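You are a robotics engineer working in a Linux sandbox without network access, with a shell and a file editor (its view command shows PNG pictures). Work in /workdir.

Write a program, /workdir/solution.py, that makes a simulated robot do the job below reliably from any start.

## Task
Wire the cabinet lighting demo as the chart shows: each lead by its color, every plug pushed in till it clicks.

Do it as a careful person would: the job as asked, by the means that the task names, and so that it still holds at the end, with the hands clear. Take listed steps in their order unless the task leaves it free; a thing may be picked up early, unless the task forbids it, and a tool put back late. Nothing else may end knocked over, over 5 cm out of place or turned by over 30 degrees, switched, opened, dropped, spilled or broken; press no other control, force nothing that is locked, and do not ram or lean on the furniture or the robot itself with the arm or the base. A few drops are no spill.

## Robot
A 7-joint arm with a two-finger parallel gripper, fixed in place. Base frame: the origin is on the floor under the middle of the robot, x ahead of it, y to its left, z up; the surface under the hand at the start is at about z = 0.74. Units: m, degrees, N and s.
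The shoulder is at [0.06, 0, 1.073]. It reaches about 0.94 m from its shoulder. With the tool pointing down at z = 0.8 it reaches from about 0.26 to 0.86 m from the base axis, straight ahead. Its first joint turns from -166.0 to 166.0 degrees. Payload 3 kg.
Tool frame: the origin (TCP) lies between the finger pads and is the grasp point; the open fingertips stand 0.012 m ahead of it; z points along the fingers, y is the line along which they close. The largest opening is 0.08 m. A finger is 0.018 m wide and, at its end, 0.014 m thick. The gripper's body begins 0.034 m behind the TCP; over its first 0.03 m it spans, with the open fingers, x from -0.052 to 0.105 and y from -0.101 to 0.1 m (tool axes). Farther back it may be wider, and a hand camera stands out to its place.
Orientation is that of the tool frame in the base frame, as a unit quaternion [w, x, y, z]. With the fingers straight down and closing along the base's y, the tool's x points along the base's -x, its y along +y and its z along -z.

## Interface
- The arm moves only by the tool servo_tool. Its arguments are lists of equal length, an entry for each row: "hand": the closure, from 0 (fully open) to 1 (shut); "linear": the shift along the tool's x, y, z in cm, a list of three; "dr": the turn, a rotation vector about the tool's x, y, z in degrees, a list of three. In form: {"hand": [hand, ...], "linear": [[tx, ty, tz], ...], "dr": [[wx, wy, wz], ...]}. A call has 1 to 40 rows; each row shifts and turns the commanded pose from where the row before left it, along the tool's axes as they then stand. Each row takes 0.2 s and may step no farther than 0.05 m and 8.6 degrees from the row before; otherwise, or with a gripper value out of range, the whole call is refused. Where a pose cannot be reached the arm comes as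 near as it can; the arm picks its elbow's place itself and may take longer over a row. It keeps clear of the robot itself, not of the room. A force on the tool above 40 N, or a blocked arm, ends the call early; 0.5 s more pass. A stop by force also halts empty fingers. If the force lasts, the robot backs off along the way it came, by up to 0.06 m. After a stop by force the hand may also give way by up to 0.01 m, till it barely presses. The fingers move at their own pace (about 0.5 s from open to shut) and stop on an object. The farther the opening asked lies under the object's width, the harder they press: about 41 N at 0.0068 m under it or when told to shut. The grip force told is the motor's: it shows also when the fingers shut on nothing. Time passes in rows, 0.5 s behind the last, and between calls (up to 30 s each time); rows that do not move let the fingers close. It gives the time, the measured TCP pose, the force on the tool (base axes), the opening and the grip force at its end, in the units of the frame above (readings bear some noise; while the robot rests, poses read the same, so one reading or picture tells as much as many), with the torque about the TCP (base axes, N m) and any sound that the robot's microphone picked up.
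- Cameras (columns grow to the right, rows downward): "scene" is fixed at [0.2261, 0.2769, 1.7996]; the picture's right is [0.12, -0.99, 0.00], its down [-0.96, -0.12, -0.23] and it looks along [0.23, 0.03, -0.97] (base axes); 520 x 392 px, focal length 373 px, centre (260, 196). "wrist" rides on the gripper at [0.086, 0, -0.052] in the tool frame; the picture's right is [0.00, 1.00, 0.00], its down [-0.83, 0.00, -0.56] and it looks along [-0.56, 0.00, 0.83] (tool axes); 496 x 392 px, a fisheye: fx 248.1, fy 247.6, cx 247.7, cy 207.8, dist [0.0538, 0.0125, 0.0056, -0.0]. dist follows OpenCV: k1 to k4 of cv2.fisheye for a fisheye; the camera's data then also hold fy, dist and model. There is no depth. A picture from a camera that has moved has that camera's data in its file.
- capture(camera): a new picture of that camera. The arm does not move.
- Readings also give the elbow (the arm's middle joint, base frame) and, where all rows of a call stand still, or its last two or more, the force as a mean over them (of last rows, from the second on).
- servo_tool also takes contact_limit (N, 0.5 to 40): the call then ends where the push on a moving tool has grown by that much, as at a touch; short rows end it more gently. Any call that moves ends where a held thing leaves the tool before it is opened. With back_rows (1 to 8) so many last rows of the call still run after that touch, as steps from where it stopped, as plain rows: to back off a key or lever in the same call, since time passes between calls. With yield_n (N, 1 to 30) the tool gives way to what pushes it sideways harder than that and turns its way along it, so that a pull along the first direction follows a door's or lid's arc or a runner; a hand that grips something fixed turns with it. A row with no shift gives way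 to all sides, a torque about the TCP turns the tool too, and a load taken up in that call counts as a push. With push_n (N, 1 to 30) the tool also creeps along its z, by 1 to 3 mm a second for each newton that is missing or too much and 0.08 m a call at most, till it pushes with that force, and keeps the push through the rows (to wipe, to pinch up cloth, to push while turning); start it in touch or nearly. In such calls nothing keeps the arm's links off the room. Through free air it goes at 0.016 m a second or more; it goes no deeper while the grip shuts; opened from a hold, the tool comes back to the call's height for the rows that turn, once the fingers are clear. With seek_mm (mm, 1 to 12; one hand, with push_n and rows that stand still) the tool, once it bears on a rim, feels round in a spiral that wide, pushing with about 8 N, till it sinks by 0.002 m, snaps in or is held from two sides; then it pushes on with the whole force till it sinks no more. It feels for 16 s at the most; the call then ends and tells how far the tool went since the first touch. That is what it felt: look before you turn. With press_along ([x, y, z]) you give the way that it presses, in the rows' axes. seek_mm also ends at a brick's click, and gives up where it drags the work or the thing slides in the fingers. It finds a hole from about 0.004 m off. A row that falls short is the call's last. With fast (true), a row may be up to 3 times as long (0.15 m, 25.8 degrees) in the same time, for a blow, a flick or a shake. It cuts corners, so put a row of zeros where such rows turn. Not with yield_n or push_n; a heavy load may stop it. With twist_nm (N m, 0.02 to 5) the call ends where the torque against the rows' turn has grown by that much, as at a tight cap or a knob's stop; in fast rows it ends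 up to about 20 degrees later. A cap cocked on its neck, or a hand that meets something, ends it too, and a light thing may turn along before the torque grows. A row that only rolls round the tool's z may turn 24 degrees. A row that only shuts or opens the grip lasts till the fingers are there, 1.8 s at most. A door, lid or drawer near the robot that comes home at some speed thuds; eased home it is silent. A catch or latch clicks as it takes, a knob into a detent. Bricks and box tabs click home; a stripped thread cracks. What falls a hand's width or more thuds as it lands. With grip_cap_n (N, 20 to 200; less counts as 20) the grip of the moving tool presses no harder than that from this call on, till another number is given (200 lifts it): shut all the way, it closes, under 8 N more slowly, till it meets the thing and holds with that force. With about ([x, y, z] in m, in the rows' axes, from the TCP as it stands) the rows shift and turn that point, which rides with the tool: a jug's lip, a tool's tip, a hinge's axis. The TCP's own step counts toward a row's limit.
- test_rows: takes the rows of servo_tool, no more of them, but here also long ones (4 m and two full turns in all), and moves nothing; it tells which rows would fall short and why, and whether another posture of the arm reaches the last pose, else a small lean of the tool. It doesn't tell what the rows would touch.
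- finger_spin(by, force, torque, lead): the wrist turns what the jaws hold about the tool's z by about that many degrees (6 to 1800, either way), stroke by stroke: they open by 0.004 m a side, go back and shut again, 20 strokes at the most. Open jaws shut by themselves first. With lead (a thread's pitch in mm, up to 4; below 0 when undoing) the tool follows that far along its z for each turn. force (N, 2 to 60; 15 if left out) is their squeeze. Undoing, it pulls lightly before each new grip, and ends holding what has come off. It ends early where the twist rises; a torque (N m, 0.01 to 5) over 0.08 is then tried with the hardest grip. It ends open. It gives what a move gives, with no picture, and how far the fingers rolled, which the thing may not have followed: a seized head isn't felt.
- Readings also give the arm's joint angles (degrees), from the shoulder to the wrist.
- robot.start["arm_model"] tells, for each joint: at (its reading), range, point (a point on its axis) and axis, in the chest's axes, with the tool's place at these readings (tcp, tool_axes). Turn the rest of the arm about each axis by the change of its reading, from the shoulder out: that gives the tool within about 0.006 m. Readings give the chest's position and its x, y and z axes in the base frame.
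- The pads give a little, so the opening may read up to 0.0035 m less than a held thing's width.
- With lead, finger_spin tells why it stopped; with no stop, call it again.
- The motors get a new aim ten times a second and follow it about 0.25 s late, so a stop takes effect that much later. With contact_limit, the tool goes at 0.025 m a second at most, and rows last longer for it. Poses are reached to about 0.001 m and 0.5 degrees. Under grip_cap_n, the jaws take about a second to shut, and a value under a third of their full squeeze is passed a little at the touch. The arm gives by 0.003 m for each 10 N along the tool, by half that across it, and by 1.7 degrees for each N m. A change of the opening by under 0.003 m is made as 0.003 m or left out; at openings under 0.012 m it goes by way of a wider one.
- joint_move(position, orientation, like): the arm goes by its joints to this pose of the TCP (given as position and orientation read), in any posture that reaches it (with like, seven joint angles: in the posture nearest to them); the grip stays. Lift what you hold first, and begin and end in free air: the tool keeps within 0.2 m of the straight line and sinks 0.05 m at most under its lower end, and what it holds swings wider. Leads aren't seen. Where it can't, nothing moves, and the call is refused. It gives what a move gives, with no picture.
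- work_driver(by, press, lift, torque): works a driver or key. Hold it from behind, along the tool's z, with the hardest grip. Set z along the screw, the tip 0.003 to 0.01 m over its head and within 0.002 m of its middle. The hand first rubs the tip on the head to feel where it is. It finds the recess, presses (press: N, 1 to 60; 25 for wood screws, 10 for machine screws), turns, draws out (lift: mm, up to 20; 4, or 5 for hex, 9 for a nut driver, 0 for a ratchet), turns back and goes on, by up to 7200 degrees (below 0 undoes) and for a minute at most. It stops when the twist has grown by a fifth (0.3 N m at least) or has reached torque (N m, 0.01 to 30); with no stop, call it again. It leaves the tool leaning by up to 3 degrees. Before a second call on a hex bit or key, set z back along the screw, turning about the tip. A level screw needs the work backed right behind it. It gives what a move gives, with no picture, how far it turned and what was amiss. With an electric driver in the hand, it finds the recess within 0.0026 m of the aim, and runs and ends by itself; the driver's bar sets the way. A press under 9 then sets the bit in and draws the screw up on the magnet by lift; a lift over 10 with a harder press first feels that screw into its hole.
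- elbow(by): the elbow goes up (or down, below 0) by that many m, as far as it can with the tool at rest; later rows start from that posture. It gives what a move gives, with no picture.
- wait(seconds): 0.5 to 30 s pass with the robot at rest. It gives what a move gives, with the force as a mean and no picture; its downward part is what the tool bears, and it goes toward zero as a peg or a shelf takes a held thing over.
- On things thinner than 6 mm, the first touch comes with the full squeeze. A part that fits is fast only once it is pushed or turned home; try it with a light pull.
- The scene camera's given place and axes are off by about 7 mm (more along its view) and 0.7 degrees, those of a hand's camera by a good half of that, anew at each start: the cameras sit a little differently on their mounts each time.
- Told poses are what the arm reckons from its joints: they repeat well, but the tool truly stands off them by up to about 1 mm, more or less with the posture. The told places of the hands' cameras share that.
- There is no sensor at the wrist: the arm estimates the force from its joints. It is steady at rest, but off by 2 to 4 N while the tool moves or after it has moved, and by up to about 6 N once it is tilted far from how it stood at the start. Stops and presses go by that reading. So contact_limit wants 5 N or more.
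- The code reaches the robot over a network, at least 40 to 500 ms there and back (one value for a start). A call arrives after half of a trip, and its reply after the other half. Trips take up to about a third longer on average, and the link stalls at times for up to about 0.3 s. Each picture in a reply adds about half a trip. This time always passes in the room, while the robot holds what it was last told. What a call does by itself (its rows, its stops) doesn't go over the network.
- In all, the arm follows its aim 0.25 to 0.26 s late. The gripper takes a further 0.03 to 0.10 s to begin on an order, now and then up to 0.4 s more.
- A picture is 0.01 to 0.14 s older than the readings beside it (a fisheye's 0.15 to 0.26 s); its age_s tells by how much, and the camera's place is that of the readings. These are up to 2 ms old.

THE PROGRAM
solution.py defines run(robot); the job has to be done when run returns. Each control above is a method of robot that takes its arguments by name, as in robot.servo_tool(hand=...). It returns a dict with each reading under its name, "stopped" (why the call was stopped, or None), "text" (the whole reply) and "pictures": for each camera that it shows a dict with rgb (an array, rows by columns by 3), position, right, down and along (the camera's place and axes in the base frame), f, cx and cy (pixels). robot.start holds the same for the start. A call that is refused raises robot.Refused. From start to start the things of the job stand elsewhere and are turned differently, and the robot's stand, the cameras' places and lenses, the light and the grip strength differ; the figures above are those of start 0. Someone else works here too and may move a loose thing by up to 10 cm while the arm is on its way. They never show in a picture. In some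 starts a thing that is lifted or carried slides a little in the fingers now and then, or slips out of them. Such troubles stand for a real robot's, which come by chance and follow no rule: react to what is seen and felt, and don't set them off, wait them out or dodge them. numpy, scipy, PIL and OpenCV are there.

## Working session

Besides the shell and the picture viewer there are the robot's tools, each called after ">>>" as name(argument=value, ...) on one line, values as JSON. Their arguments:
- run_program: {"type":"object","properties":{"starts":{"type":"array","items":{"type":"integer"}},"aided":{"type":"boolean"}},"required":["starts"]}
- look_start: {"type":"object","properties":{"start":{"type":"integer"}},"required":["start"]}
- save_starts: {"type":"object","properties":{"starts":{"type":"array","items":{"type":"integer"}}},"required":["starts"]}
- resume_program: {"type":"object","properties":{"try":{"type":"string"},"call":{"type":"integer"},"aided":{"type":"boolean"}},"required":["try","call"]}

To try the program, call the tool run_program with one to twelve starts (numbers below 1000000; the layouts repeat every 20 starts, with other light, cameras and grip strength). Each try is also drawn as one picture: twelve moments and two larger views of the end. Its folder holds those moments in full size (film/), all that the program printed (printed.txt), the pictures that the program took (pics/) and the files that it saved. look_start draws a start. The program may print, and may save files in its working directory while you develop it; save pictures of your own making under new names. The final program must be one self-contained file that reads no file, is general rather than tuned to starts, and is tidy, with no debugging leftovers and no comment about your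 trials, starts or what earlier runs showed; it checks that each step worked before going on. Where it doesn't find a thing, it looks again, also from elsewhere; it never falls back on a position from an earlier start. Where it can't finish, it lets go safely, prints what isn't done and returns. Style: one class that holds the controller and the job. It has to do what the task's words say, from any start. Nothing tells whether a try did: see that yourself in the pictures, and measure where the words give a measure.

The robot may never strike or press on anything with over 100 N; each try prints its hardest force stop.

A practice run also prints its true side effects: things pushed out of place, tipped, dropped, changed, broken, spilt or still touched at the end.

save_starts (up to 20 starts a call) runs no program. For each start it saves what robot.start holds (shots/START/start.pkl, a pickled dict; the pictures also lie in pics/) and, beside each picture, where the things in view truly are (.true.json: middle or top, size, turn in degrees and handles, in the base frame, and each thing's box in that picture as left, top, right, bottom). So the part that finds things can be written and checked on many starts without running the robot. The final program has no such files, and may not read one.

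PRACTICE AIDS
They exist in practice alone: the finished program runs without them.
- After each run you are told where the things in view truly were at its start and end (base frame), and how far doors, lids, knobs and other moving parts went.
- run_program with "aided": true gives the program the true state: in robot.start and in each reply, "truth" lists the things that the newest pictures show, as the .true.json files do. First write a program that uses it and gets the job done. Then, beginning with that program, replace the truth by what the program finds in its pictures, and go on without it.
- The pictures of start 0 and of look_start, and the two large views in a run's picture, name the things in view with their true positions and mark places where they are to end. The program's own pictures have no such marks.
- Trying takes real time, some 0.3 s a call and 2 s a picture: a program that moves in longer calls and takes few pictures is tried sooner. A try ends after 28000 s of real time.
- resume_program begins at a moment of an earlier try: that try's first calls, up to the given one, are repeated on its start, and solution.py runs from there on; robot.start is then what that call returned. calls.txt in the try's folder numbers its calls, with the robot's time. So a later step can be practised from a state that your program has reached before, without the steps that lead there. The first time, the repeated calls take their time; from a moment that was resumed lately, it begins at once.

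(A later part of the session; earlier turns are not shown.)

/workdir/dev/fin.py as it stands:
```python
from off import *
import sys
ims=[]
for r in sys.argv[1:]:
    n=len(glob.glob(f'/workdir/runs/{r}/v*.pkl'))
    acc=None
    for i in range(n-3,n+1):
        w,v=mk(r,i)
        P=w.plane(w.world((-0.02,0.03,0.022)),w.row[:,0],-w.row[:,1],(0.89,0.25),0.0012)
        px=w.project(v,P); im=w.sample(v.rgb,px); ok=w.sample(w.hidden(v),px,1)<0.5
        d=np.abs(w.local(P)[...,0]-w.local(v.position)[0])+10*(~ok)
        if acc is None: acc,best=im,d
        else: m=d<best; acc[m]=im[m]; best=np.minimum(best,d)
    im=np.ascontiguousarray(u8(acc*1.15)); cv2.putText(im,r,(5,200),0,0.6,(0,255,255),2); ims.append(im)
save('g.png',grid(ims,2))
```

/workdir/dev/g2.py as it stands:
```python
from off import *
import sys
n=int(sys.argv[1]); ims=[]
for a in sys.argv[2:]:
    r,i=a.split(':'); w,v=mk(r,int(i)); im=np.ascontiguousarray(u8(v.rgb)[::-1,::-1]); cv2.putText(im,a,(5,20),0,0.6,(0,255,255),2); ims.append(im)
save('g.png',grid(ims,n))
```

>>> run_program(starts=[20,21,23,25,28,29,30,32,33,37,38,39])

```text
start 20: the program ran to its end; ended at 743 s after 403 calls; force stops 0; side effects: none; picture: runs/015_start20/film.png
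truly, at the start (base frame, m): purple lead middle [0.275, 0.32, 0.743]; purple plug middle [0.36, 0.399, 0.746], turned -67.0 degrees; purple plug middle [0.391, 0.326, 0.746], turned -67.0 degrees; yellow lead middle [0.167, 0.48, 0.743]; yellow plug middle [0.26, 0.55, 0.746], turned -74.0 degrees; yellow plug middle [0.283, 0.473, 0.746], turned -74.0 degrees; orange lead middle [0.433, 0.244, 0.743]; orange plug middle [0.489, 0.346, 0.746], turned -49.0 degrees; orange plug middle [0.541, 0.286, 0.746], turned -49.0 degrees; red lead middle [0.728, -0.13, 0.743]; red plug middle [0.748, -0.015, 0.746], turned -30.0 degrees; red plug middle [0.817, -0.055, 0.746], turned -30.0 degrees; green lead middle [0.531, 0.141, 0.743]; green plug middle [0.558, 0.255, 0.746], turned -33.0 degrees; green plug middle [0.625, 0.211, 0.746], turned -33.0 degrees; blue lead middle [0.533, 0.052, 0.744]
truly, at the end (base frame, m): purple lead middle [0.375, 0.407, 0.756]; purple plug middle [0.357, 0.555, 0.771], turned -44.0 degrees; purple plug middle [0.524, 0.389, 0.77], turned -45.0 degrees; yellow lead middle [0.38, 0.381, 0.756]; yellow plug middle [0.425, 0.488, 0.771], turned -45.0 degrees; yellow plug middle [0.491, 0.423, 0.77], turned -45.0 degrees; orange lead middle [0.512, 0.249, 0.756]; orange plug middle [0.557, 0.356, 0.771], turned -45.0 degrees; orange plug middle [0.622, 0.291, 0.77], turned -45.0 degrees; red lead middle [0.676, 0.109, 0.76]; red plug middle [0.653, 0.26, 0.77], turned -45.0 degrees; red plug middle [0.827, 0.085, 0.771], turned -46.0 degrees; green lead middle [0.713, 0.076, 0.758]; green plug middle [0.684, 0.229, 0.77], turned -44.0 degrees; green plug middle [0.867, 0.046, 0.77], turned -45.0 degrees; blue lead middle [0.679, 0.083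, 0.753]
All twelve plugs clicked in as the chart shows and are still home.

start 21: the program ran to its end; ended at 661 s after 409 calls; force stops 0; side effects: none; picture: runs/015_start21/film.png
truly, at the start (base frame, m): purple lead middle [0.226, 0.387, 0.743]; purple plug middle [0.266, 0.497, 0.746], turned -40.0 degrees; purple plug middle [0.327, 0.446, 0.746], turned -40.0 degrees; yellow lead middle [0.144, 0.545, 0.743]; yellow plug middle [0.206, 0.644, 0.746], turned -52.0 degrees; yellow plug middle [0.255, 0.581, 0.746], turned -52.0 degrees; orange lead middle [0.376, 0.298, 0.743]; orange plug middle [0.428, 0.403, 0.746], turned -46.0 degrees; orange plug middle [0.483, 0.345, 0.746], turned -46.0 degrees; red lead middle [0.655, 0.051, 0.743]; red plug middle [0.725, 0.144, 0.746], turned -57.0 degrees; red plug middle [0.768, 0.077, 0.746], turned -57.0 degrees; green lead middle [0.464, 0.224, 0.743]; green plug middle [0.51, 0.331, 0.746], turned -43.0 degrees; green plug middle [0.568, 0.276, 0.746], turned -43.0 degrees; blue lead middle [0.431, 0.099, 0.742]
truly, at the end (base frame, m): purple lead middle [0.304, 0.478, 0.755]; purple plug middle [0.287, 0.626, 0.77], turned -45.0 degrees; purple plug middle [0.453, 0.46, 0.77], turned -45.0 degrees; yellow lead middle [0.309, 0.452, 0.756]; yellow plug middle [0.354, 0.559, 0.77], turned -45.0 degrees; yellow plug middle [0.42, 0.493, 0.771], turned -45.0 degrees; orange lead middle [0.441, 0.32, 0.756]; orange plug middle [0.486, 0.427, 0.77], turned -45.0 degrees; orange plug middle [0.551, 0.362, 0.771], turned -45.0 degrees; red lead middle [0.606, 0.179, 0.758]; red plug middle [0.583, 0.331, 0.77], turned -45.0 degrees; red plug middle [0.757, 0.156, 0.771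], turned -45.0 degrees; green lead middle [0.641, 0.147, 0.759]; green plug middle [0.614, 0.3, 0.77], turned -45.0 degrees; green plug middle [0.795, 0.117, 0.77], turned -47.0 degrees; blue lead middle [0.607, 0.155, 0.753]
All twelve plugs clicked in as the chart shows and are still home.

start 23: the program ran to its end; ended at 641 s after 408 calls; force stops 0; side effects: none; picture: runs/015_start23/film.png
truly, at the start (base frame, m): purple lead middle [0.343, 0.452, 0.743]; purple plug middle [0.386, 0.561, 0.746], turned -41.0 degrees; purple plug middle [0.446, 0.508, 0.746], turned -41.0 degrees; yellow lead middle [0.271, 0.538, 0.743]; yellow plug middle [0.281, 0.655, 0.746], turned -25.0 degrees; yellow plug middle [0.354, 0.621, 0.746], turned -25.0 degrees; orange lead middle [0.422, 0.39, 0.743]; orange plug middle [0.503, 0.473, 0.746], turned -64.0 degrees; orange plug middle [0.538, 0.401, 0.746], turned -64.0 degrees; red lead middle [0.695, 0.034, 0.743]; red plug middle [0.753, 0.135, 0.746], turned -50.0 degrees; red plug middle [0.804, 0.074, 0.746], turned -50.0 degrees; green lead middle [0.539, 0.276, 0.743]; green plug middle [0.584, 0.383, 0.746], turned -43.0 degrees; green plug middle [0.643, 0.329, 0.746], turned -43.0 degrees; blue lead middle [0.523, 0.123, 0.74]
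truly, at the end (base frame, m): purple lead middle [0.41, 0.513, 0.755]; purple plug middle [0.393, 0.662, 0.77], turned -45.0 degrees; purple plug middle [0.559, 0.495, 0.77], turned -45.0 degrees; yellow lead middle [0.415, 0.487, 0.756]; yellow plug middle [0.46, 0.594, 0.77], turned -45.0 degrees; yellow plug middle [0.526, 0.529, 0.771], turned -45.0 degrees; orange lead middle [0.55, 0.352, 0.756]; orange plug middle [0.592, 0.462, 0.771], turned -45.0 degrees; orange plug middle [0.657, 0.397, 0.77], turned -45.0 degrees; red lead middle [0.712, 0.215, 0.756]; red plug middle [0.688, 0.366, 0.769], turned -45.0 degrees; red plug middle [0.863, 0.191, 0.771], turned -45.0 degrees; green lead middle [0.749, 0.182, 0.758]; green plug middle [0.72, 0.335, 0.77], turned -45.0 degrees; green plug middle [0.902, 0.152, 0.77], turned -44.0 degrees; blue lead middle [0.714, 0.19, 0.752]
All twelve plugs clicked in as the chart shows and are still home.

start 25: the program ran to its end; ended at 761 s after 421 calls; force stops 0; side effects: none; picture: runs/015_start25/film.png
truly, at the start (base frame, m): purple lead middle [0.361, 0.356, 0.743]; purple plug middle [0.368, 0.472, 0.746], turned -23.0 degrees; purple plug middle [0.441, 0.44, 0.746], turned -23.0 degrees; yellow lead middle [0.256, 0.508, 0.743]; yellow plug middle [0.308, 0.613, 0.746], turned -46.0 degrees; yellow plug middle [0.363, 0.555, 0.746], turned -46.0 degrees; orange lead middle [0.472, 0.259, 0.743]; orange plug middle [0.523, 0.358, 0.746], turned -42.0 degrees; orange plug middle [0.583, 0.305, 0.746], turned -42.0 degrees; red lead middle [0.644, 0.027, 0.743]; red plug middle [0.708, 0.123, 0.746], turned -57.0 degrees; red plug middle [0.757, 0.058, 0.746], turned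 -54.0 degrees; green lead middle [0.482, 0.147, 0.742]; green plug middle [0.534, 0.25, 0.746], turned -45.0 degrees; green plug middle [0.59, 0.193, 0.746], turned -47.0 degrees; blue lead middle [0.556, 0.072, 0.743]
truly, at the end (base frame, m): purple lead middle [0.411, 0.443, 0.755]; purple plug middle [0.393, 0.591, 0.77], turned -45.0 degrees; purple plug middle [0.559, 0.425, 0.77], turned -45.0 degrees; yellow lead middle [0.415, 0.416, 0.756]; yellow plug middle [0.46, 0.524, 0.771], turned -45.0 degrees; yellow plug middle [0.526, 0.458, 0.771], turned -45.0 degrees; orange lead middle [0.54, 0.293, 0.756]; orange plug middle [0.592, 0.391, 0.77], turned -45.0 degrees; orange plug middle [0.657, 0.326, 0.77], turned -45.0 degrees; red lead middle [0.711, 0.145, 0.758]; red plug middle [0.689, 0.295, 0.77], turned -45.0 degrees; red plug middle [0.863, 0.121, 0.77], turned -45.0 degrees; green lead middle [0.748, 0.111, 0.759]; green plug middle [0.719, 0.264, 0.771], turned -45.0 degrees; green plug middle [0.902, 0.082, 0.77], turned -45.0 degrees; blue lead middle [0.717, 0.116, 0.753]
All twelve plugs clicked in as the chart shows and are still home.

start 28: the program ran to its end; ended at 818 s after 465 calls; force stops 1, the hardest at 40 N; side effects: none; picture: runs/015_start28/film.png
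truly, at the start (base frame, m): purple lead middle [0.344, 0.359, 0.743]; purple plug middle [0.376, 0.471, 0.746], turned -36.0 degrees; purple plug middle [0.44, 0.424, 0.746], turned -36.0 degrees; yellow lead middle [0.273, 0.477, 0.743]; yellow plug middle [0.29, 0.593, 0.746], turned -29.0 degrees; yellow plug middle [0.36, 0.554, 0.746], turned -29.0 degrees; orange lead middle [0.437, 0.31, 0.743]; orange plug middle [0.512, 0.399, 0.746], turned -60.0 degrees; orange plug middle [0.552, 0.329, 0.746], turned -60.0 degrees; red lead middle [0.811, -0.033, 0.743]; red plug middle [0.858, 0.074, 0.746], turned -44.0 degrees; red plug middle [0.916, 0.019, 0.746], turned -44.0 degrees; green lead middle [0.54, 0.129, 0.743]; green plug middle [0.559, 0.244, 0.746], turned -29.0 degrees; green plug middle [0.629, 0.205, 0.746], turned -29.0 degrees; blue lead middle [0.66, 0.027, 0.743]
truly, at the end (base frame, m): purple lead middle [0.41, 0.443, 0.755]; purple plug middle [0.393, 0.591, 0.77], turned -45.0 degrees; purple plug middle [0.559, 0.425, 0.77], turned -45.0 degrees; yellow lead middle [0.415, 0.416, 0.756]; yellow plug middle [0.46, 0.524, 0.77], turned -45.0 degrees; yellow plug middle [0.526, 0.458, 0.77], turned -45.0 degrees; orange lead middle [0.55, 0.281, 0.755]; orange plug middle [0.592, 0.392, 0.77], turned -45.0 degrees; orange plug middle [0.657, 0.326, 0.77], turned -45.0 degrees; red lead middle [0.712, 0.144, 0.759]; red plug middle [0.689, 0.295, 0.77], turned -45.0 degrees; red plug middle [0.863, 0.121, 0.771], turned -45.0 degrees; green lead middle [0.749, 0.111, 0.758]; green plug middle [0.719, 0.264, 0.77], turned -45.0 degrees; green plug middle [0.902, 0.082, 0.77], turned -45.0 degrees; blue lead middle [0.714, 0.119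, 0.753]
Trying again: the fingers did not get the blue plug by its sides.
Trying again: the fingers met something on their way down.
Trying again: the fingers met something on their way down.
All twelve plugs clicked in as the chart shows and are still home.

start 29: the program ran to its end; ended at 696 s after 385 calls; force stops 0; side effects: none; picture: runs/015_start29/film.png
truly, at the start (base frame, m): purple lead middle [0.278, 0.401, 0.743]; purple plug middle [0.361, 0.492, 0.746], turned -74.0 degrees; purple plug middle [0.383, 0.415, 0.746], turned -74.0 degrees; yellow lead middle [0.177, 0.411, 0.743]; yellow plug middle [0.22, 0.519, 0.746], turned -42.0 degrees; yellow plug middle [0.28, 0.466, 0.746], turned -42.0 degrees; orange lead middle [0.371, 0.335, 0.743]; orange plug middle [0.469, 0.399, 0.746], turned -77.0 degrees; orange plug middle [0.487, 0.321, 0.746], turned -77.0 degrees; red lead middle [0.733, -0.056, 0.743]; red plug middle [0.749, 0.059, 0.746], turned -28.0 degrees; red plug middle [0.82, 0.022, 0.746], turned -28.0 degrees; green lead middle [0.52, 0.178, 0.743]; green plug middle [0.575, 0.28, 0.746], turned -48.0 degrees; green plug middle [0.628, 0.22, 0.746], turned -48.0 degrees; blue lead middle [0.601, 0.032, 0.743]
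truly, at the end (base frame, m): purple lead middle [0.346, 0.438, 0.755]; purple plug middle [0.322, 0.591, 0.77], turned -45.0 degrees; purple plug middle [0.488, 0.425, 0.77], turned -45.0 degrees; yellow lead middle [0.344, 0.417, 0.756]; yellow plug middle [0.389, 0.524, 0.77], turned -45.0 degrees; yellow plug middle [0.454, 0.458, 0.771], turned -47.0 degrees; orange lead middle [0.481, 0.281, 0.754]; orange plug middle [0.522, 0.391, 0.77], turned -45.0 degrees; orange plug middle [0.586, 0.325, 0.771], turned -43.0 degrees; red lead middle [0.642, 0.143, 0.759]; red plug middle [0.618, 0.295, 0.77], turned -45.0 degrees; red plug middle [0.793, 0.12, 0.771], turned -43.0 degrees; green lead middle [0.678, 0.111, 0.758]; green plug middle [0.649, 0.264, 0.77], turned -45.0 degrees; green plug middle [0.831, 0.082, 0.77], turned -45.0 degrees; blue lead middle [0.643, 0.119, 0.752]
All twelve plugs clicked in as the chart shows and are still home.

start 30: the program ran to its end; ended at 850 s after 500 calls; force stops 0; side effects: none; picture: runs/015_start30/film.png
truly, at the start (base frame, m): purple lead middle [0.336, 0.35, 0.743]; purple plug middle [0.383, 0.457, 0.746], turned -44.0 degrees; purple plug middle [0.44, 0.402, 0.746], turned -44.0 degrees; yellow lead middle [0.272, 0.508, 0.743]; yellow plug middle [0.338, 0.604, 0.746], turned -55.0 degrees; yellow plug middle [0.384, 0.538, 0.746], turned -55.0 degrees; orange lead middle [0.425, 0.26, 0.743]; orange plug middle [0.478, 0.364, 0.746], turned -47.0 degrees; orange plug middle [0.532, 0.305, 0.746], turned -47.0 degrees; red lead middle [0.667, -0.001, 0.743]; red plug middle [0.766, 0.06, 0.746], turned -78.0 degrees; red plug middle [0.783, -0.018, 0.746], turned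 -78.0 degrees; green lead middle [0.542, 0.121, 0.744]; green plug middle [0.562, 0.236, 0.746], turned -30.0 degrees; green plug middle [0.631, 0.196, 0.746], turned -32.0 degrees; blue lead middle [0.578, 0.144, 0.743]
truly, at the end (base frame, m): purple lead middle [0.411, 0.442, 0.756]; purple plug middle [0.393, 0.591, 0.77], turned -44.0 degrees; purple plug middle [0.559, 0.425, 0.77], turned -45.0 degrees; yellow lead middle [0.415, 0.417, 0.756]; yellow plug middle [0.46, 0.524, 0.77], turned -45.0 degrees; yellow plug middle [0.526, 0.458, 0.771], turned -45.0 degrees; orange lead middle [0.549, 0.283, 0.756]; orange plug middle [0.592, 0.391, 0.77], turned -45.0 degrees; orange plug middle [0.657, 0.326, 0.77], turned -45.0 degrees; red lead middle [0.71, 0.146, 0.754]; red plug middle [0.689, 0.295, 0.77], turned -44.0 degrees; red plug middle [0.862, 0.121, 0.77], turned -48.0 degrees; green lead middle [0.75, 0.11, 0.761]; green plug middle [0.72, 0.264, 0.77], turned -45.0 degrees; green plug middle [0.902, 0.082, 0.77], turned -45.0 degrees; blue lead middle [0.712, 0.12, 0.755]
Trying again: the fingers met something on their way down.
Trying again: the fingers met something on their way down.
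Trying again: the fingers met something on their way down.
All twelve plugs clicked in as the chart shows and are still home.

start 32: the program ran to its end; ended at 674 s after 424 calls; force stops 1, the hardest at 40 N; side effects: none; picture: runs/015_start32/film.png
truly, at the start (base frame, m): purple lead middle [0.308, 0.342, 0.743]; purple plug middle [0.389, 0.425, 0.746], turned -64.0 degrees; purple plug middle [0.425, 0.353, 0.746], turned -64.0 degrees; yellow lead middle [0.252, 0.475, 0.743]; yellow plug middle [0.325, 0.565, 0.746], turned -59.0 degrees; yellow plug middle [0.366, 0.497, 0.746], turned -59.0 degrees; orange lead middle [0.407, 0.364, 0.743]; orange plug middle [0.452, 0.472, 0.746], turned -43.0 degrees; orange plug middle [0.51, 0.418, 0.746], turned -43.0 degrees; red lead middle [0.777, -0.1, 0.743]; red plug middle [0.776, 0.017, 0.746], turned -20.0 degrees; red plug middle [0.852, -0.01, 0.746], turned -20.0 degrees; green lead middle [0.494, 0.132, 0.742]; green plug middle [0.539, 0.24, 0.746], turned -43.0 degrees; green plug middle [0.598, 0.185, 0.746], turned -43.0 degrees; blue lead middle [0.704, 0.081, 0.743]
truly, at the end (base frame, m): purple lead middle [0.411, 0.443, 0.755]; purple plug middle [0.393, 0.591, 0.77], turned -45.0 degrees; purple plug middle [0.559, 0.425, 0.77], turned -45.0 degrees; yellow lead middle [0.415, 0.416, 0.756]; yellow plug middle [0.46, 0.524, 0.771], turned -45.0 degrees; yellow plug middle [0.526, 0.458, 0.771], turned -45.0 degrees; orange lead middle [0.546, 0.286, 0.756]; orange plug middle [0.592, 0.392, 0.77], turned -45.0 degrees; orange plug middle [0.657, 0.326, 0.77], turned -45.0 degrees; red lead middle [0.712, 0.144, 0.76]; red plug middle [0.688,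 0.295, 0.771], turned -45.0 degrees; red plug middle [0.863, 0.121, 0.771], turned -45.0 degrees; green lead middle [0.748, 0.111, 0.758]; green plug middle [0.72, 0.264, 0.77], turned -45.0 degrees; green plug middle [0.902, 0.082, 0.77], turned -44.0 degrees; blue lead middle [0.715, 0.118, 0.753]
All twelve plugs clicked in as the chart shows and are still home.

start 33: the program ran to its end; ended at 670 s after 391 calls; force stops 0; side effects: none; picture: runs/015_start33/film.png
truly, at the start (base frame, m): purple lead middle [0.353, 0.331, 0.743]; purple plug middle [0.434, 0.415, 0.746], turned -64.0 degrees; purple plug middle [0.469, 0.343, 0.746], turned -64.0 degrees; yellow lead middle [0.193, 0.35, 0.742]; yellow plug middle [0.258, 0.447, 0.746], turned -54.0 degrees; yellow plug middle [0.305, 0.383, 0.746], turned -54.0 degrees; orange lead middle [0.502, 0.211, 0.743]; orange plug middle [0.532, 0.324, 0.746], turned -35.0 degrees; orange plug middle [0.597, 0.278, 0.746], turned -35.0 degrees; red lead middle [0.666, -0.126, 0.742]; red plug middle [0.745, -0.04, 0.746], turned -63.0 degrees; red plug middle [0.781, -0.111, 0.746], turned -63.0 degrees; green lead middle [0.57, 0.102, 0.743]; green plug middle [0.632, 0.196, 0.746], turned -48.0 degrees; green plug middle [0.685, 0.137, 0.746], turned -48.0 degrees; blue lead middle [0.54, -0.012, 0.741]
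truly, at the end (base frame, m): purple lead middle [0.411, 0.372, 0.755]; purple plug middle [0.393, 0.52, 0.77], turned -45.0 degrees; purple plug middle [0.559, 0.354, 0.77], turned -45.0 degrees; yellow lead middle [0.415, 0.345, 0.756]; yellow plug middle [0.46, 0.453, 0.77], turned -45.0 degrees; yellow plug middle [0.526, 0.387, 0.771], turned -45.0 degrees; orange lead middle [0.547, 0.214, 0.755]; orange plug middle [0.592, 0.321, 0.77], turned -45.0 degrees; orange plug middle [0.657, 0.256, 0.77], turned -45.0 degrees; red lead middle [0.712, 0.073, 0.759]; red plug middle [0.688, 0.225, 0.77], turned -45.0 degrees; red plug middle [0.863, 0.05, 0.77], turned -45.0 degrees; green lead middle [0.747, 0.042, 0.759]; green plug middle [0.72, 0.193, 0.77], turned -45.0 degrees; green plug middle [0.902, 0.011, 0.77], turned -45.0 degrees; blue lead middle [0.714, 0.048, 0.753]
All twelve plugs clicked in as the chart shows and are still home.

start 37: the program ran to its end; ended at 886 s after 588 calls; force stops 0; side effects: none; picture: runs/015_start37/film.png
truly, at the start (base frame, m): purple lead middle [0.274, 0.485, 0.744]; purple plug middle [0.357, 0.568, 0.746], turned -68.0 degrees; purple plug middle [0.387, 0.494, 0.746], turned -68.0 degrees; yellow lead middle [0.185, 0.422, 0.742]; yellow plug middle [0.231, 0.529, 0.746], turned -43.0 degrees; yellow plug middle [0.289, 0.474, 0.746], turned -43.0 degrees; orange lead middle [0.376, 0.305, 0.744]; orange plug middle [0.424, 0.412, 0.746], turned -48.0 degrees; orange plug middle [0.481, 0.354, 0.746], turned -46.0 degrees; red lead middle [0.585, 0.082, 0.744]; red plug middle [0.69, 0.134, 0.746], turned -84.0 degrees; red plug middle [0.699, 0.054, 0.746], turned -83.0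 degrees; green lead middle [0.412, 0.326, 0.743]; green plug middle [0.486, 0.419, 0.746], turned -59.0 degrees; green plug middle [0.522, 0.348, 0.746], turned -54.0 degrees; blue lead middle [0.546, 0.082, 0.742]
truly, at the end (base frame, m): purple lead middle [0.342, 0.512, 0.754]; purple plug middle [0.322, 0.662, 0.77], turned -45.0 degrees; purple plug middle [0.488, 0.495, 0.77], turned -45.0 degrees; yellow lead middle [0.345, 0.487, 0.756]; yellow plug middle [0.389, 0.594, 0.77], turned -45.0 degrees; yellow plug middle [0.455, 0.529, 0.771], turned -45.0 degrees; orange lead middle [0.478, 0.353, 0.756]; orange plug middle [0.522, 0.461, 0.77], turned -42.0 degrees; orange plug middle [0.587, 0.397, 0.771], turned -45.0 degrees; red lead middle [0.641, 0.216, 0.758]; red plug middle [0.618, 0.366, 0.771], turned -45.0 degrees; red plug middle [0.792, 0.191, 0.77], turned -45.0 degrees; green lead middle [0.706, 0.199, 0.765]; green plug middle [0.649, 0.334, 0.77], turned -43.0 degrees; green plug middle [0.831, 0.153, 0.77], turned -45.0 degrees; blue lead middle [0.641, 0.188, 0.749]
Trying again: a plug is no longer home.
Trying again: the fingers did not get the blue plug by its sides.
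Trying again: the blue plug can't be taken where it lies.
Trying again: the blue plug can't be taken where it lies.
Trying again: the blue plug can't be taken where it lies.
Trying again: the blue plug can't be taken where it lies.
Trying again: the blue plug can't be taken where it lies.
Trying again: the blue plug can't be taken where it lies.
Trying again: the blue plug can't be taken where it lies.
Trying again: the blue plug can't be taken where it lies.
Trying again: the blue plug can't be taken where it lies.
Trying again: the blue plug can't be taken where it lies.
Trying again: the blue plug can't be taken where it lies.
Trying again: the blue plug can't be taken where it lies.
Trying again: the blue plug can't be taken where it lies.
Trying again: the blue plug can't be taken where it lies.
Trying again: the blue plug can't be taken where it lies.
Trying again: the blue plug can't be taken where it lies.
Trying again: the blue plug can't be taken where it lies.
Trying again: the blue plug can't be taken where it lies.
Trying again: the blue plug can't be taken where it lies.
Trying again: the blue plug can't be taken where it lies.
Trying again: the blue plug can't be taken where it lies.
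Trying again: the blue plug can't be taken where it lies.
Trying again: the blue plug can't be taken where it lies.
Trying again: the blue plug can't be taken where it lies.
Trying again: the blue plug can't be taken where it lies.
Trying again: the blue plug can't be taken where it lies.
Trying again: the blue plug can't be taken where it lies.
Trying again: the blue plug can't be taken where it lies.
Stopped: there were too many setbacks. Not done: splitter C.

start 38: the program ran to its end; ended at 689 s after 429 calls; force stops 0; side effects: none; picture: runs/015_start38/film.png
truly, at the start (base frame, m): purple lead middle [0.365, 0.363, 0.743]; purple plug middle [0.387, 0.478, 0.746], turned -31.0 degrees; purple plug middle [0.456, 0.437, 0.746], turned -31.0 degrees; yellow lead middle [0.189, 0.481, 0.743]; yellow plug middle [0.282, 0.552, 0.746], turned -73.0 degrees; yellow plug middle [0.305, 0.475, 0.746], turned -73.0 degrees; orange lead middle [0.443, 0.287, 0.743]; orange plug middle [0.511, 0.383, 0.746], turned -55.0 degrees; orange plug middle [0.555, 0.315, 0.746], turned -52.0 degrees; red lead middle [0.702, -0.095, 0.742]; red plug middle [0.757, 0.008, 0.746], turned -48.0 degrees; red plug middle [0.811, -0.052, 0.746], turned -48.0 degrees; green lead middle [0.431, 0.184, 0.742]; green plug middle [0.487, 0.287, 0.746], turned -52.0 degrees; green plug middle [0.541, 0.224, 0.746], turned -48.0 degrees; blue lead middle [0.658, 0.052, 0.743]
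truly, at the end (base frame, m): purple lead middle [0.41, 0.443, 0.755]; purple plug middle [0.393, 0.591, 0.77], turned -45.0 degrees; purple plug middle [0.559, 0.425, 0.77], turned -45.0 degrees; yellow lead middle [0.415, 0.416, 0.756]; yellow plug middle [0.46, 0.524, 0.771], turned -45.0 degrees; yellow plug middle [0.526, 0.458, 0.77], turned -45.0 degrees; orange lead middle [0.547, 0.284, 0.756]; orange plug middle [0.592, 0.391, 0.77], turned -45.0 degrees; orange plug middle [0.657, 0.326, 0.77], turned -45.0 degrees; red lead middle [0.712, 0.144, 0.758]; red plug middle [0.689, 0.295, 0.77], turned -45.0 degrees; red plug middle [0.863, 0.121, 0.77], turned -45.0 degrees; green lead middle [0.748, 0.112, 0.759]; green plug middle [0.719, 0.264, 0.77], turned -46.0 degrees; green plug middle [0.902, 0.082, 0.77], turned -44.0 degrees; blue lead middle [0.713, 0.119, 0.753]
All twelve plugs clicked in as the chart shows and are still home.

start 39: the program ran to its end; ended at 752 s after 389 calls; force stops 0; side effects: none; picture: runs/015_start39/film.png
truly, at the start (base frame, m): purple lead middle [0.26, 0.33, 0.743]; purple plug middle [0.344, 0.411, 0.746], turned -66.0 degrees; purple plug middle [0.377, 0.338, 0.746], turned -66.0 degrees; yellow lead middle [0.137, 0.391, 0.742]; yellow plug middle [0.231, 0.46, 0.746], turned -74.0 degrees; yellow plug middle [0.253, 0.383, 0.746], turned -74.0 degrees; orange lead middle [0.41, 0.2, 0.743]; orange plug middle [0.438, 0.313, 0.746], turned -34.0 degrees; orange plug middle [0.504, 0.269, 0.746], turned -34.0 degrees; red lead middle [0.795, -0.092, 0.743]; red plug middle [0.786, 0.024, 0.746], turned -16.0 degrees; red plug middle [0.863, 0.003, 0.746], turned -15.0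 degrees; green lead middle [0.55, 0.15, 0.743]; green plug middle [0.584, 0.261, 0.746], turned -37.0 degrees; green plug middle [0.648, 0.213, 0.746], turned -37.0 degrees; blue lead middle [0.603, 0.041, 0.743]
truly, at the end (base frame, m): purple lead middle [0.375, 0.407, 0.755]; purple plug middle [0.358, 0.556, 0.77], turned -45.0 degrees; purple plug middle [0.524, 0.389, 0.77], turned -45.0 degrees; yellow lead middle [0.38, 0.381, 0.755]; yellow plug middle [0.425, 0.488, 0.77], turned -45.0 degrees; yellow plug middle [0.49, 0.423, 0.77], turned -45.0 degrees; orange lead middle [0.512, 0.249, 0.756]; orange plug middle [0.557, 0.356, 0.77], turned -45.0 degrees; orange plug middle [0.622, 0.291, 0.77], turned -45.0 degrees; red lead middle [0.677, 0.108, 0.759]; red plug middle [0.653, 0.26, 0.77], turned -45.0 degrees; red plug middle [0.828, 0.085, 0.77], turned -45.0 degrees; green lead middle [0.714, 0.077, 0.758]; green plug middle [0.684, 0.229, 0.77], turned -44.0 degrees; green plug middle [0.866, 0.045, 0.771], turned -43.0 degrees; blue lead middle [0.679, 0.083, 0.753]
All twelve plugs clicked in as the chart shows and are still home.
```

```bash
cd /workdir; dev/sum.sh 015 14
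```

```text
== 015_start20 real 703 cpu 15 tows 0 asides 4 pushes 14 OK
 push [-0.4 -3.6 0.3] -> [-0.5 6. 0.4] 17.8s [-1. -9. 0.] NO SNAP {'push_n': 24, 'seek_mm': 3}
 push [-0.5 6. 0.4] -> [-0.1 6.4 0.4] 2.7s [ -8. -28. 1.] NO SNAP {'push_n': 30}
== 015_start21 real 640 cpu 16 tows 2 asides 3 pushes 12 OK
 STOP t156 row 11: F chg ask w 0.0109 F [-1.6, 2.2, -1.8] [ 0.665 -0.173 0.018]
== 015_start23 real 651 cpu 16 tows 2 asides 3 pushes 12 OK
== 015_start25 real 734 cpu 17 tows 4 asides 2 pushes 13 OK
 push [-0.4 -3.3 -0.8] -> [-0.6 6.9 -1.1] 17.7s [-0. -8. 1.] NO SNAP {'push_n': 24, 'seek_mm': 3}
 hover v42 [-0.7 1.2 0.6] [ 0. 5. -0.] fit 0.32
== 015_start28 real 768 cpu 19 tows 5 asides 3 pushes 12 OK
 STOP t74 row 1: F passed its limit at 40 N (the w 0.0185 F [-0.4, 0.2, -1.5] [ 0.588 -0.135 0.015]
*** Trying again: the fingers did not get the blue plug by its sides.
 hold v22 d [0.5 1.6 1.9] [ 0.1 5.4 -0.4] fit 0.82 w 0.0115 F [-1. -1. -0.]
 STOP t325 row 10: F chg ask w 0.0244 F [-0.6, -0.2, -0.5] [ 0.766 -0.108 0.016]
*** Trying again: the fingers met something on their way down.
 STOP t350 row 11: F chg ask w 0.0244 F [-0.8, 0.5, 0.3] [ 0.766 -0.112 0.016]
*** Trying again: the fingers met something on their way down.
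 hold v56 d [0.5 1.6 2.7] [ 0.1 2. -0.2] fit 0.84 w 0.0115 F [-2. -1. -0.]
== 015_start29 real 667 cpu 15 tows 1 asides 3 pushes 12 OK
 seat 5 v61 [ 1.1 -0.6 0.2] b3 fit 0.92
== 015_start30 real 770 cpu 20 tows 7 asides 3 pushes 12 OK
 STOP t414 row 10: F chg ask w 0.024 F [0.6, -0.7, 0.5] [ 0.456 -0.197 0.016]
*** Trying again: the fingers met something on their way down.
 STOP t442 row 10: F chg ask w 0.024 F [0.2, -1.0, 1.3] [ 0.46 -0.211 0.016]
*** Trying again: the fingers met something on their way down.
 STOP t470 row 11: F chg ask w 0.024 F [0.9, -1.7, 1.3] [ 0.456 -0.196 0.016]
*** Trying again: the fingers met something on their way down.
== 015_start32 real 654 cpu 17 tows 2 asides 4 pushes 12 OK
 STOP t218 row 3: F passed its limit at 40 N (the w 0.0109 F [-10.5, -2.1, 2.6] [ 0.79 -0.017 0.04 ]
== 015_start33 real 654 cpu 15 tows 1 asides 3 pushes 12 OK
== 015_start37 real 828 cpu 38 tows 3 asides 2 pushes 13 FAIL
 push [ 0.2 -3.8 -0.1] -> [0.3 8.3 0. ] 5.8s [ 1. -10. 1.] NO SNAP {'push_n': 24, 'seek_mm': 3}
 seat 8 v66 [ 0.5 -1.5 -0.1] b-1 fit 0.68
*** Trying again: a plug is no longer home.
 seat 8 v69 [ 0.4 -1.3 -0.1] b1 fit 0.75
*** Trying again: the fingers did not get the blue plug by its sides.
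 STOP t720 row 4: F chg aske w 0.0126 F [-2.0, -5.0, -1.7] [ 0.577 -0.023 0.029]
 take (0.573 -0.018 b169 f0.53 s0.74) v75 -> 8 cord 7 {'green': 1} None
*** Trying again: the blue plug can't be taken where it lies.
 take (0.573 -0.019 b168 f0.48 s0.73) v76 -> 8 cord 7 {'green': 2} None
*** Trying again: the blue plug can't be taken where it lies.
 take (0.573 -0.019 b167 f0.48 s0.73) v77 -> 8 cord 7 {'green': 2} None
*** Trying again: the blue plug can't be taken where it lies.
 take (0.573 -0.019 b167 f0.52 s0.73) v78 -> 8 cord 7 {'green': 2} None
*** Trying again: the blue plug can't be taken where it lies.
  ... 63
== 015_start38 real 660 cpu 17 tows 1 asides 5 pushes 12 OK
== 015_start39 real 702 cpu 15 tows 1 asides 3 pushes 13 OK
 STOP t175 row 11: F chg ask w 0.0112 F [2.2, -0.5, 3.0] [ 0.622 -0.105 0.017]
 push [ 0.6 -4.2 -0.4] -> [-0.3 5.8 1. ] 17.7s [-0. -6. 2.] NO SNAP {'push_n': 24, 'seek_mm': 3}
```

```bash
cd /workdir/dev && grep -n -A16 -m1 " seat" ../runs/015_start37/log.txt | cut -c1-140; grep -A14 -m1 "no longer home" ../runs/015_start37/log.txt | cut -c1-150; python3 fin.py 015_start20 015_start21 015_start23 015_start25 015_start28 015_start29 015_start30 015_start32 015_start33 015_start38 015_start39
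```

```text
107: seat 9 v65 [-0.4 -0.  -0.2] b4 fit 0.63
108- seat 10 v65 [-0.3  1.4 -0.2] b-0 fit 0.88
109- seat 11 v65 [-0.   0.6 -0.1] b-5 fit 0.56
110- seat 6 v66 [-0.4  1.6  0. ] b1 fit 0.90
111- seat 7 v66 [ 0.2  1.  -0. ] b0 fit 0.89
112- seat 8 v66 [ 0.5 -1.5 -0.1] b-1 fit 0.68
113- seat 3 v67 [-0.6  1.3 -0.1] b2 fit 0.76
114- seat 4 v67 [ 1.   0.1 -0. ] b3 fit 0.87
115- seat 5 v67 [0.3 0.7 0.1] b-0 fit 0.92
116- seat 0 v68 [-0.4  1.1  0.3] b-2 fit 0.80
117- seat 1 v68 [ 0.2 -0.3  0.2] b0 fit 0.86
118- seat 2 v68 [0.7 0.4 0.2] b1 fit 0.92
119-*** Trying again: a plug is no longer home.
120- seat 8 v69 [ 0.4 -1.3 -0.1] b1 fit 0.75
121- take (0.576 -0.015 b1 f0.75 s0.00) v69 -> 8 cord 36 {'red': 27, 'green': -4} clut 55 tilt 15 back 5 sw 0 op 26
122-  hover v70 [ 1.8 -0.1 -2. ] [ 0. -3.  1.] fit 0.71
123-  shut w13.1 h36.4
*** Trying again: a plug is no longer home.
 seat 8 v69 [ 0.4 -1.3 -0.1] b1 fit 0.75
 take (0.576 -0.015 b1 f0.75 s0.00) v69 -> 8 cord 36 {'red': 27, 'green': -4} clut 55 tilt 15 back 5 sw 0 op 26
  hover v70 [ 1.8 -0.1 -2. ] [ 0. -3.  1.] fit 0.71
  shut w13.1 h36.4
*** Trying again: the fingers did not get the blue plug by its sides.
  STOP t718 row 3: the force on the tool changed by as much as was aske w 0.0126 F [-5.7, -7.4, -2.6] [ 0.577 -0.024  0.035]
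  STOP t720 row 4: the force on the tool changed by as much as was aske w 0.0126 F [-2.0, -5.0, -1.7] [ 0.577 -0.023  0.029]
scan (0, -0.13) v74 {'r': [], 'o': [], 'y': [], 'g': [], 'b': [[0.58, -0.02]], 'p': []}
BLUE t744 v75 (0.573 -0.018 b169 f0.53 s0.74)
 take (0.573 -0.018 b169 f0.53 s0.74) v75 -> 8 cord 7 {'green': 1} None
 tow None
*** Trying again: the blue plug can't be taken where it lies.
BLUE t750 v76 (0.573 -0.019 b168 f0.48 s0.73)
 take (0.573 -0.019 b168 f0.48 s0.73) v76 -> 8 cord 7 {'green': 2} None
```

View /workdir/dev/g.png

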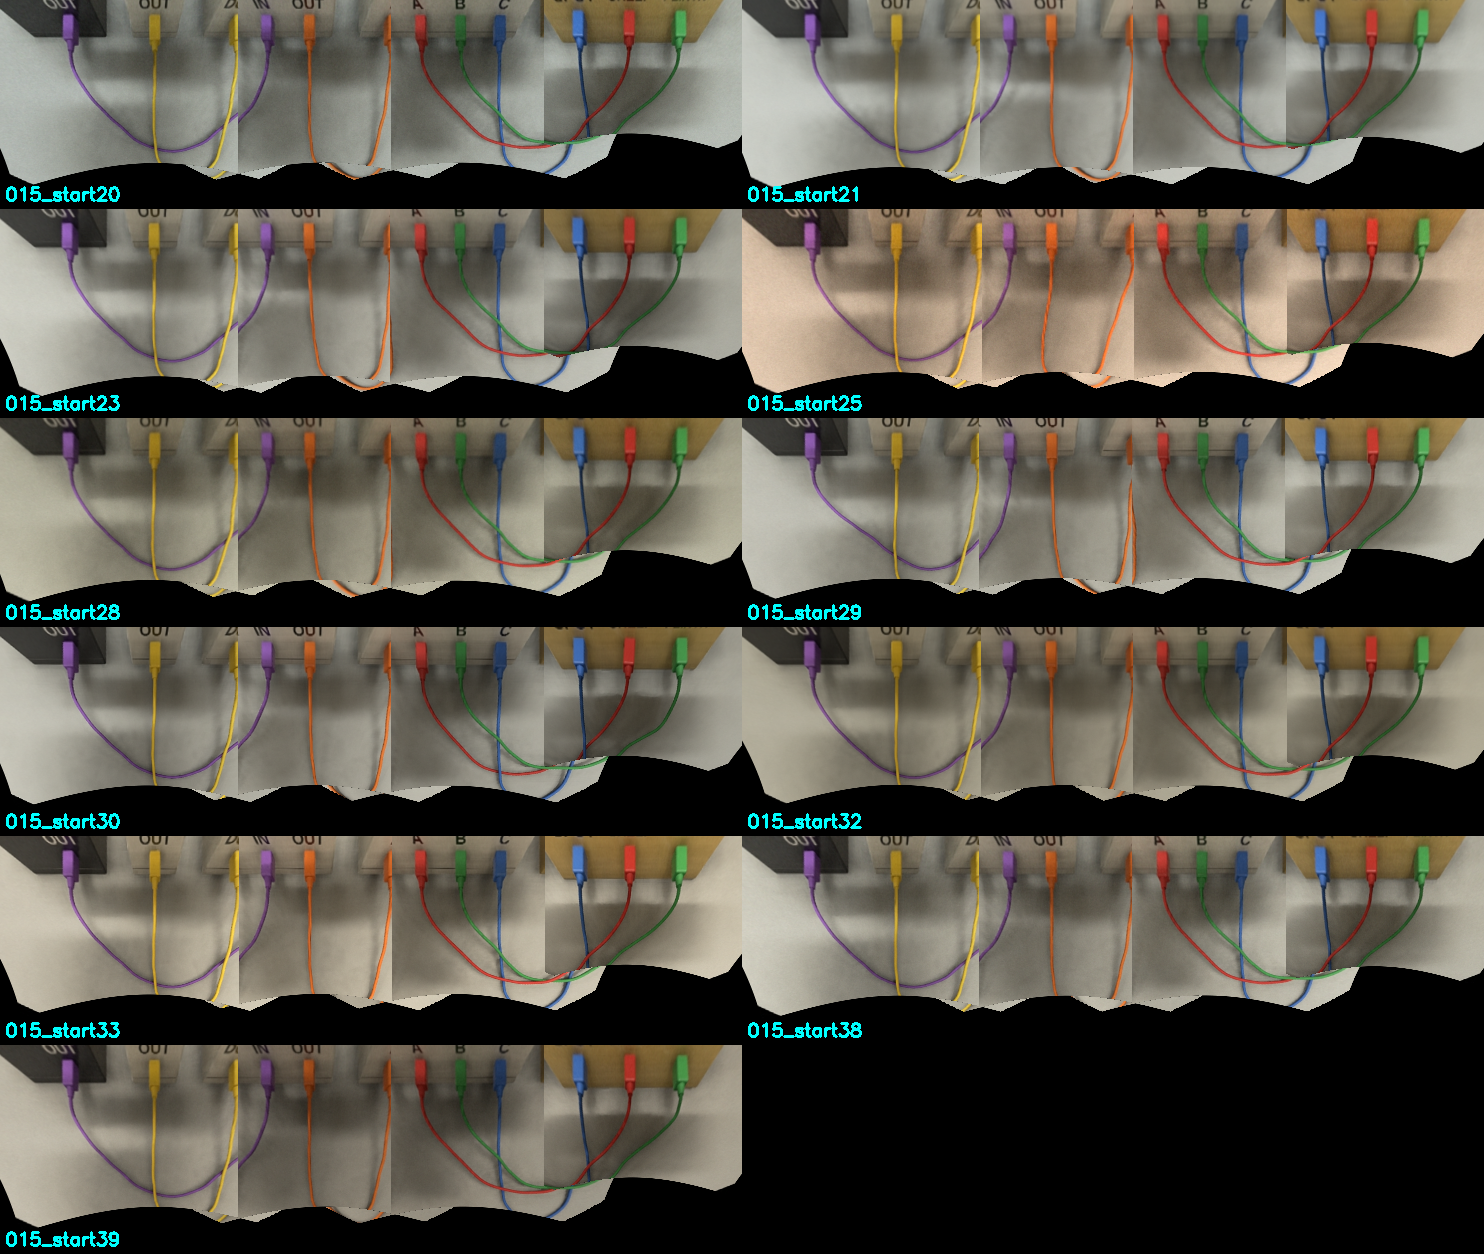

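```bash
cd /workdir/dev && sed -n 4,72p ../runs/015_start37/log.txt | grep -v "hover\|shut" | cut -c1-140;  python3 g2.py 3 015_start37:10 015_start37:11 015_start37:66 015_start37:69 015_start37:70 015_start37:75
```

```text
adjust 0.05 [5, 7, 5, 7, 4, 4, 3] [-1.3 -3.4 -2.2  0.3 -1.7 -3.6] [0.2832 0.7214 0.74  ] 44.93
adjust 0.05 [5, 7, 5, 7, 4, 4, 3] [-1.3 -3.4 -2.2  0.3 -1.7 -3.6] [0.2832 0.7214 0.74  ] 44.93
scan () v13 {'r': [[0.7, -0.13], [0.77, -0.18]], 'o': [[0.4, -0.12], [0.32, -0.12]], 'y': [[0.18, -0.17], [0.1, -0.17]], 'g': [[0.43, -0.09]
BLUE t55 v14 (0.571 -0.170 b14 f0.89 s1.00) (0.649 -0.150 b14 f0.89 s1.00)
RED t59 v15 (0.703 -0.127 b-39 f0.91 s1.00) (0.766 -0.176 b-39 f0.88 s1.00)
PURPLE t64 v16 (0.160 -0.055 b-23 f0.89 s1.00) (0.234 -0.086 b-22 f0.88 s0.99)
 take (0.234 -0.086 b-22 f0.88 s0.99) v16 -> 3 cord 40 {} clut 0 tilt 15 back 5 sw 0 op 26
  hold v18 d [0.8 0.9 0.7] [-0.1  0.  -0.2] fit 0.76 w 0.0113 F [ 0.  0. -1.]
  push [ 0.2 -4.  -0.1] -> [-0.2 10.8  0. ] 4.3s [-1. -9.  2.] OK {'push_n': 24, 'seek_mm': 3}
PURPLE t102 v19 (0.163 -0.054 b-3 f0.87 s0.99)
 take (0.163 -0.054 b-3 f0.87 s0.99) v19 -> 0 cord 40 {} clut 0 tilt 15 back 5 sw 0 op 26
  hold v21 d [0.1 0.6 1.1] [ 0.   0.7 -0.2] fit 0.86 w 0.0113 F [ 0. -2.  0.]
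  push [-0.2 -3.7 -0.1] -> [-0.5 10.1  0.2] 4.3s [  1. -10.   2.] OK {'push_n': 24, 'seek_mm': 3}
YELLOW t138 v22 (0.099 -0.172 b1 f0.89 s1.00) (0.179 -0.169 b2 f0.87 s0.93)
 take (0.179 -0.169 b2 f0.87 s0.93) v22 -> None cord 38 {} clut 0 tilt 15 back 5 sw 0 op 26
 aside 0.235
YELLOW t168 v24 (0.100 -0.169 b21 f0.88 s1.00) (0.235 -0.101 b2 f0.90 s1.00)
 take (0.100 -0.169 b22 f0.87 s1.00) v25 -> 1 cord 40 {} clut 0 tilt 15 back 5 sw 0 op 26
  hold v27 d [0.4 0.7 0.1] [-0.  -0.3  0. ] fit 0.83 w 0.0113 F [ 0. -0.  0.]
  push [ 0.1 -4.2 -0.1] -> [-0.4 11.  -0. ] 4.6s [ -0. -10.   1.] OK {'push_n': 24, 'seek_mm': 3}
YELLOW t209 v28 (0.239 -0.097 b-6 f0.81 s1.00)
 take (0.239 -0.097 b-6 f0.81 s1.00) v28 -> 2 cord 40 {} clut 0 tilt 15 back 5 sw 0 op 26
  hold v30 d [-0.2  0.6  1.1] [ 0.   0.3 -0.3] fit 0.83 w 0.0113 F [-0. -2. -0.]
  push [-0.6 -3.8  0.5] -> [-0.  10.3 -0.1] 5.6s [-0. -9.  1.] OK {'push_n': 24, 'seek_mm': 3}
GREEN t244 v31 (0.357 -0.069 b-14 f0.89 s1.00) (0.434 -0.094 b-9 f0.89 s0.99)
ORANGE t247 v32 (0.318 -0.117 b-3 f0.89 s1.00) (0.400 -0.119 b-0 f0.89 s1.00)
 take (0.318 -0.117 b-3 f0.89 s1.00) v32 -> 4 cord 40 {} clut 7 tilt 15 back 5 sw 0 op 19
  hold v34 d [ 0.3  0.7 -0.1] [-0.1 -0.5 -0. ] fit 0.89 w 0.0113 F [-1.  1.  1.]
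  push [-0.2 -3.4 -0.7] -> [-0.1 10.8 -0.4] 4.6s [-1. -9.  1.] OK {'push_n': 24, 'seek_mm': 3}
ORANGE t282 v35 (0.400 -0.119 b2 f0.85 s1.00)
 take (0.400 -0.119 b2 f0.85 s1.00) v35 -> 5 cord 40 {} clut 7 tilt 15 back 9 sw 0 op 19
  hold v37 d [ 1.5  0.4 -0.4] [-0.1 -0.3 -0.2] fit 0.90 w 0.0113 F [-1. -1. -0.]
  push [-1.1 -4.5 -0.5] -> [ 0.1 11.9 -0.7] 5.0s [-0. -9.  2.] OK {'push_n': 24, 'seek_mm': 3}
GREEN t317 v38 (0.357 -0.069 b-11 f0.76 s0.89) (0.434 -0.094 b-9 f0.88 s0.88)
 take (0.434 -0.094 b-9 f0.88 s0.88) v38 -> None cord 38 {'orange': 18} clut 99 tilt 15 back 5 sw 0 op 19
 tow ('7.3', array([ 0.407, -0.217,  0.013]), array([ 0.052, -0.108,  0.   ]), array([ 0.41 , -0.209,  0.006]))
GREEN t342 v39 (0.369 -0.141 b9 f0.87 s0.86) (0.456 -0.198 b11 f0.90 s0.99)
 take (0.456 -0.198 b11 f0.87 s0.98) v40 -> None cord 31 {} clut 0 tilt 15 back 5 sw 0 op 26
 aside 0.569
GREEN t378 v42 (0.364 -0.142 b32 f0.58 s0.83) (0.569 -0.099 b-2 f0.88 s1.00)
 take (0.366 -0.142 b33 f0.51 s0.73) v43 -> 7 cord 40 {'orange': 10} clut 109 tilt 15 back 13 sw 0 op 19
 tow ('5.6', array([ 0.419, -0.219,  0.013]), array([ 0.029, -0.085,  0.   ]), array([ 0.414, -0.213,  0.006]))
GREEN t406 v44 (0.417 -0.215 b13 f0.90 s0.93) (0.556 -0.122 b-10 f0.88 s0.99)
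 take (0.417 -0.215 b14 f0.89 s0.93) v45 -> 7 cord 31 {} clut 0 tilt 15 back 5 sw 0 op 26
  hold v47 d [-0.8  0.5  1.2] [ 0.1  0.2 -0.4] fit 0.86 w 0.0113 F [-1. -1.  1.]
  push [-0.7 -3.9 -0.5] -> [ 0.4 10.2  0.4] 4.3s [  1. -10.   1.] OK {'push_n': 24, 'seek_mm': 3}
GREEN t451 v48 (0.574 -0.102 b-14 f0.87 s0.99)
 take (0.574 -0.102 b-14 f0.87 s0.99) v48 -> 11 cord 40 {} clut 0 tilt 20 back 5 sw 0 op 26
```

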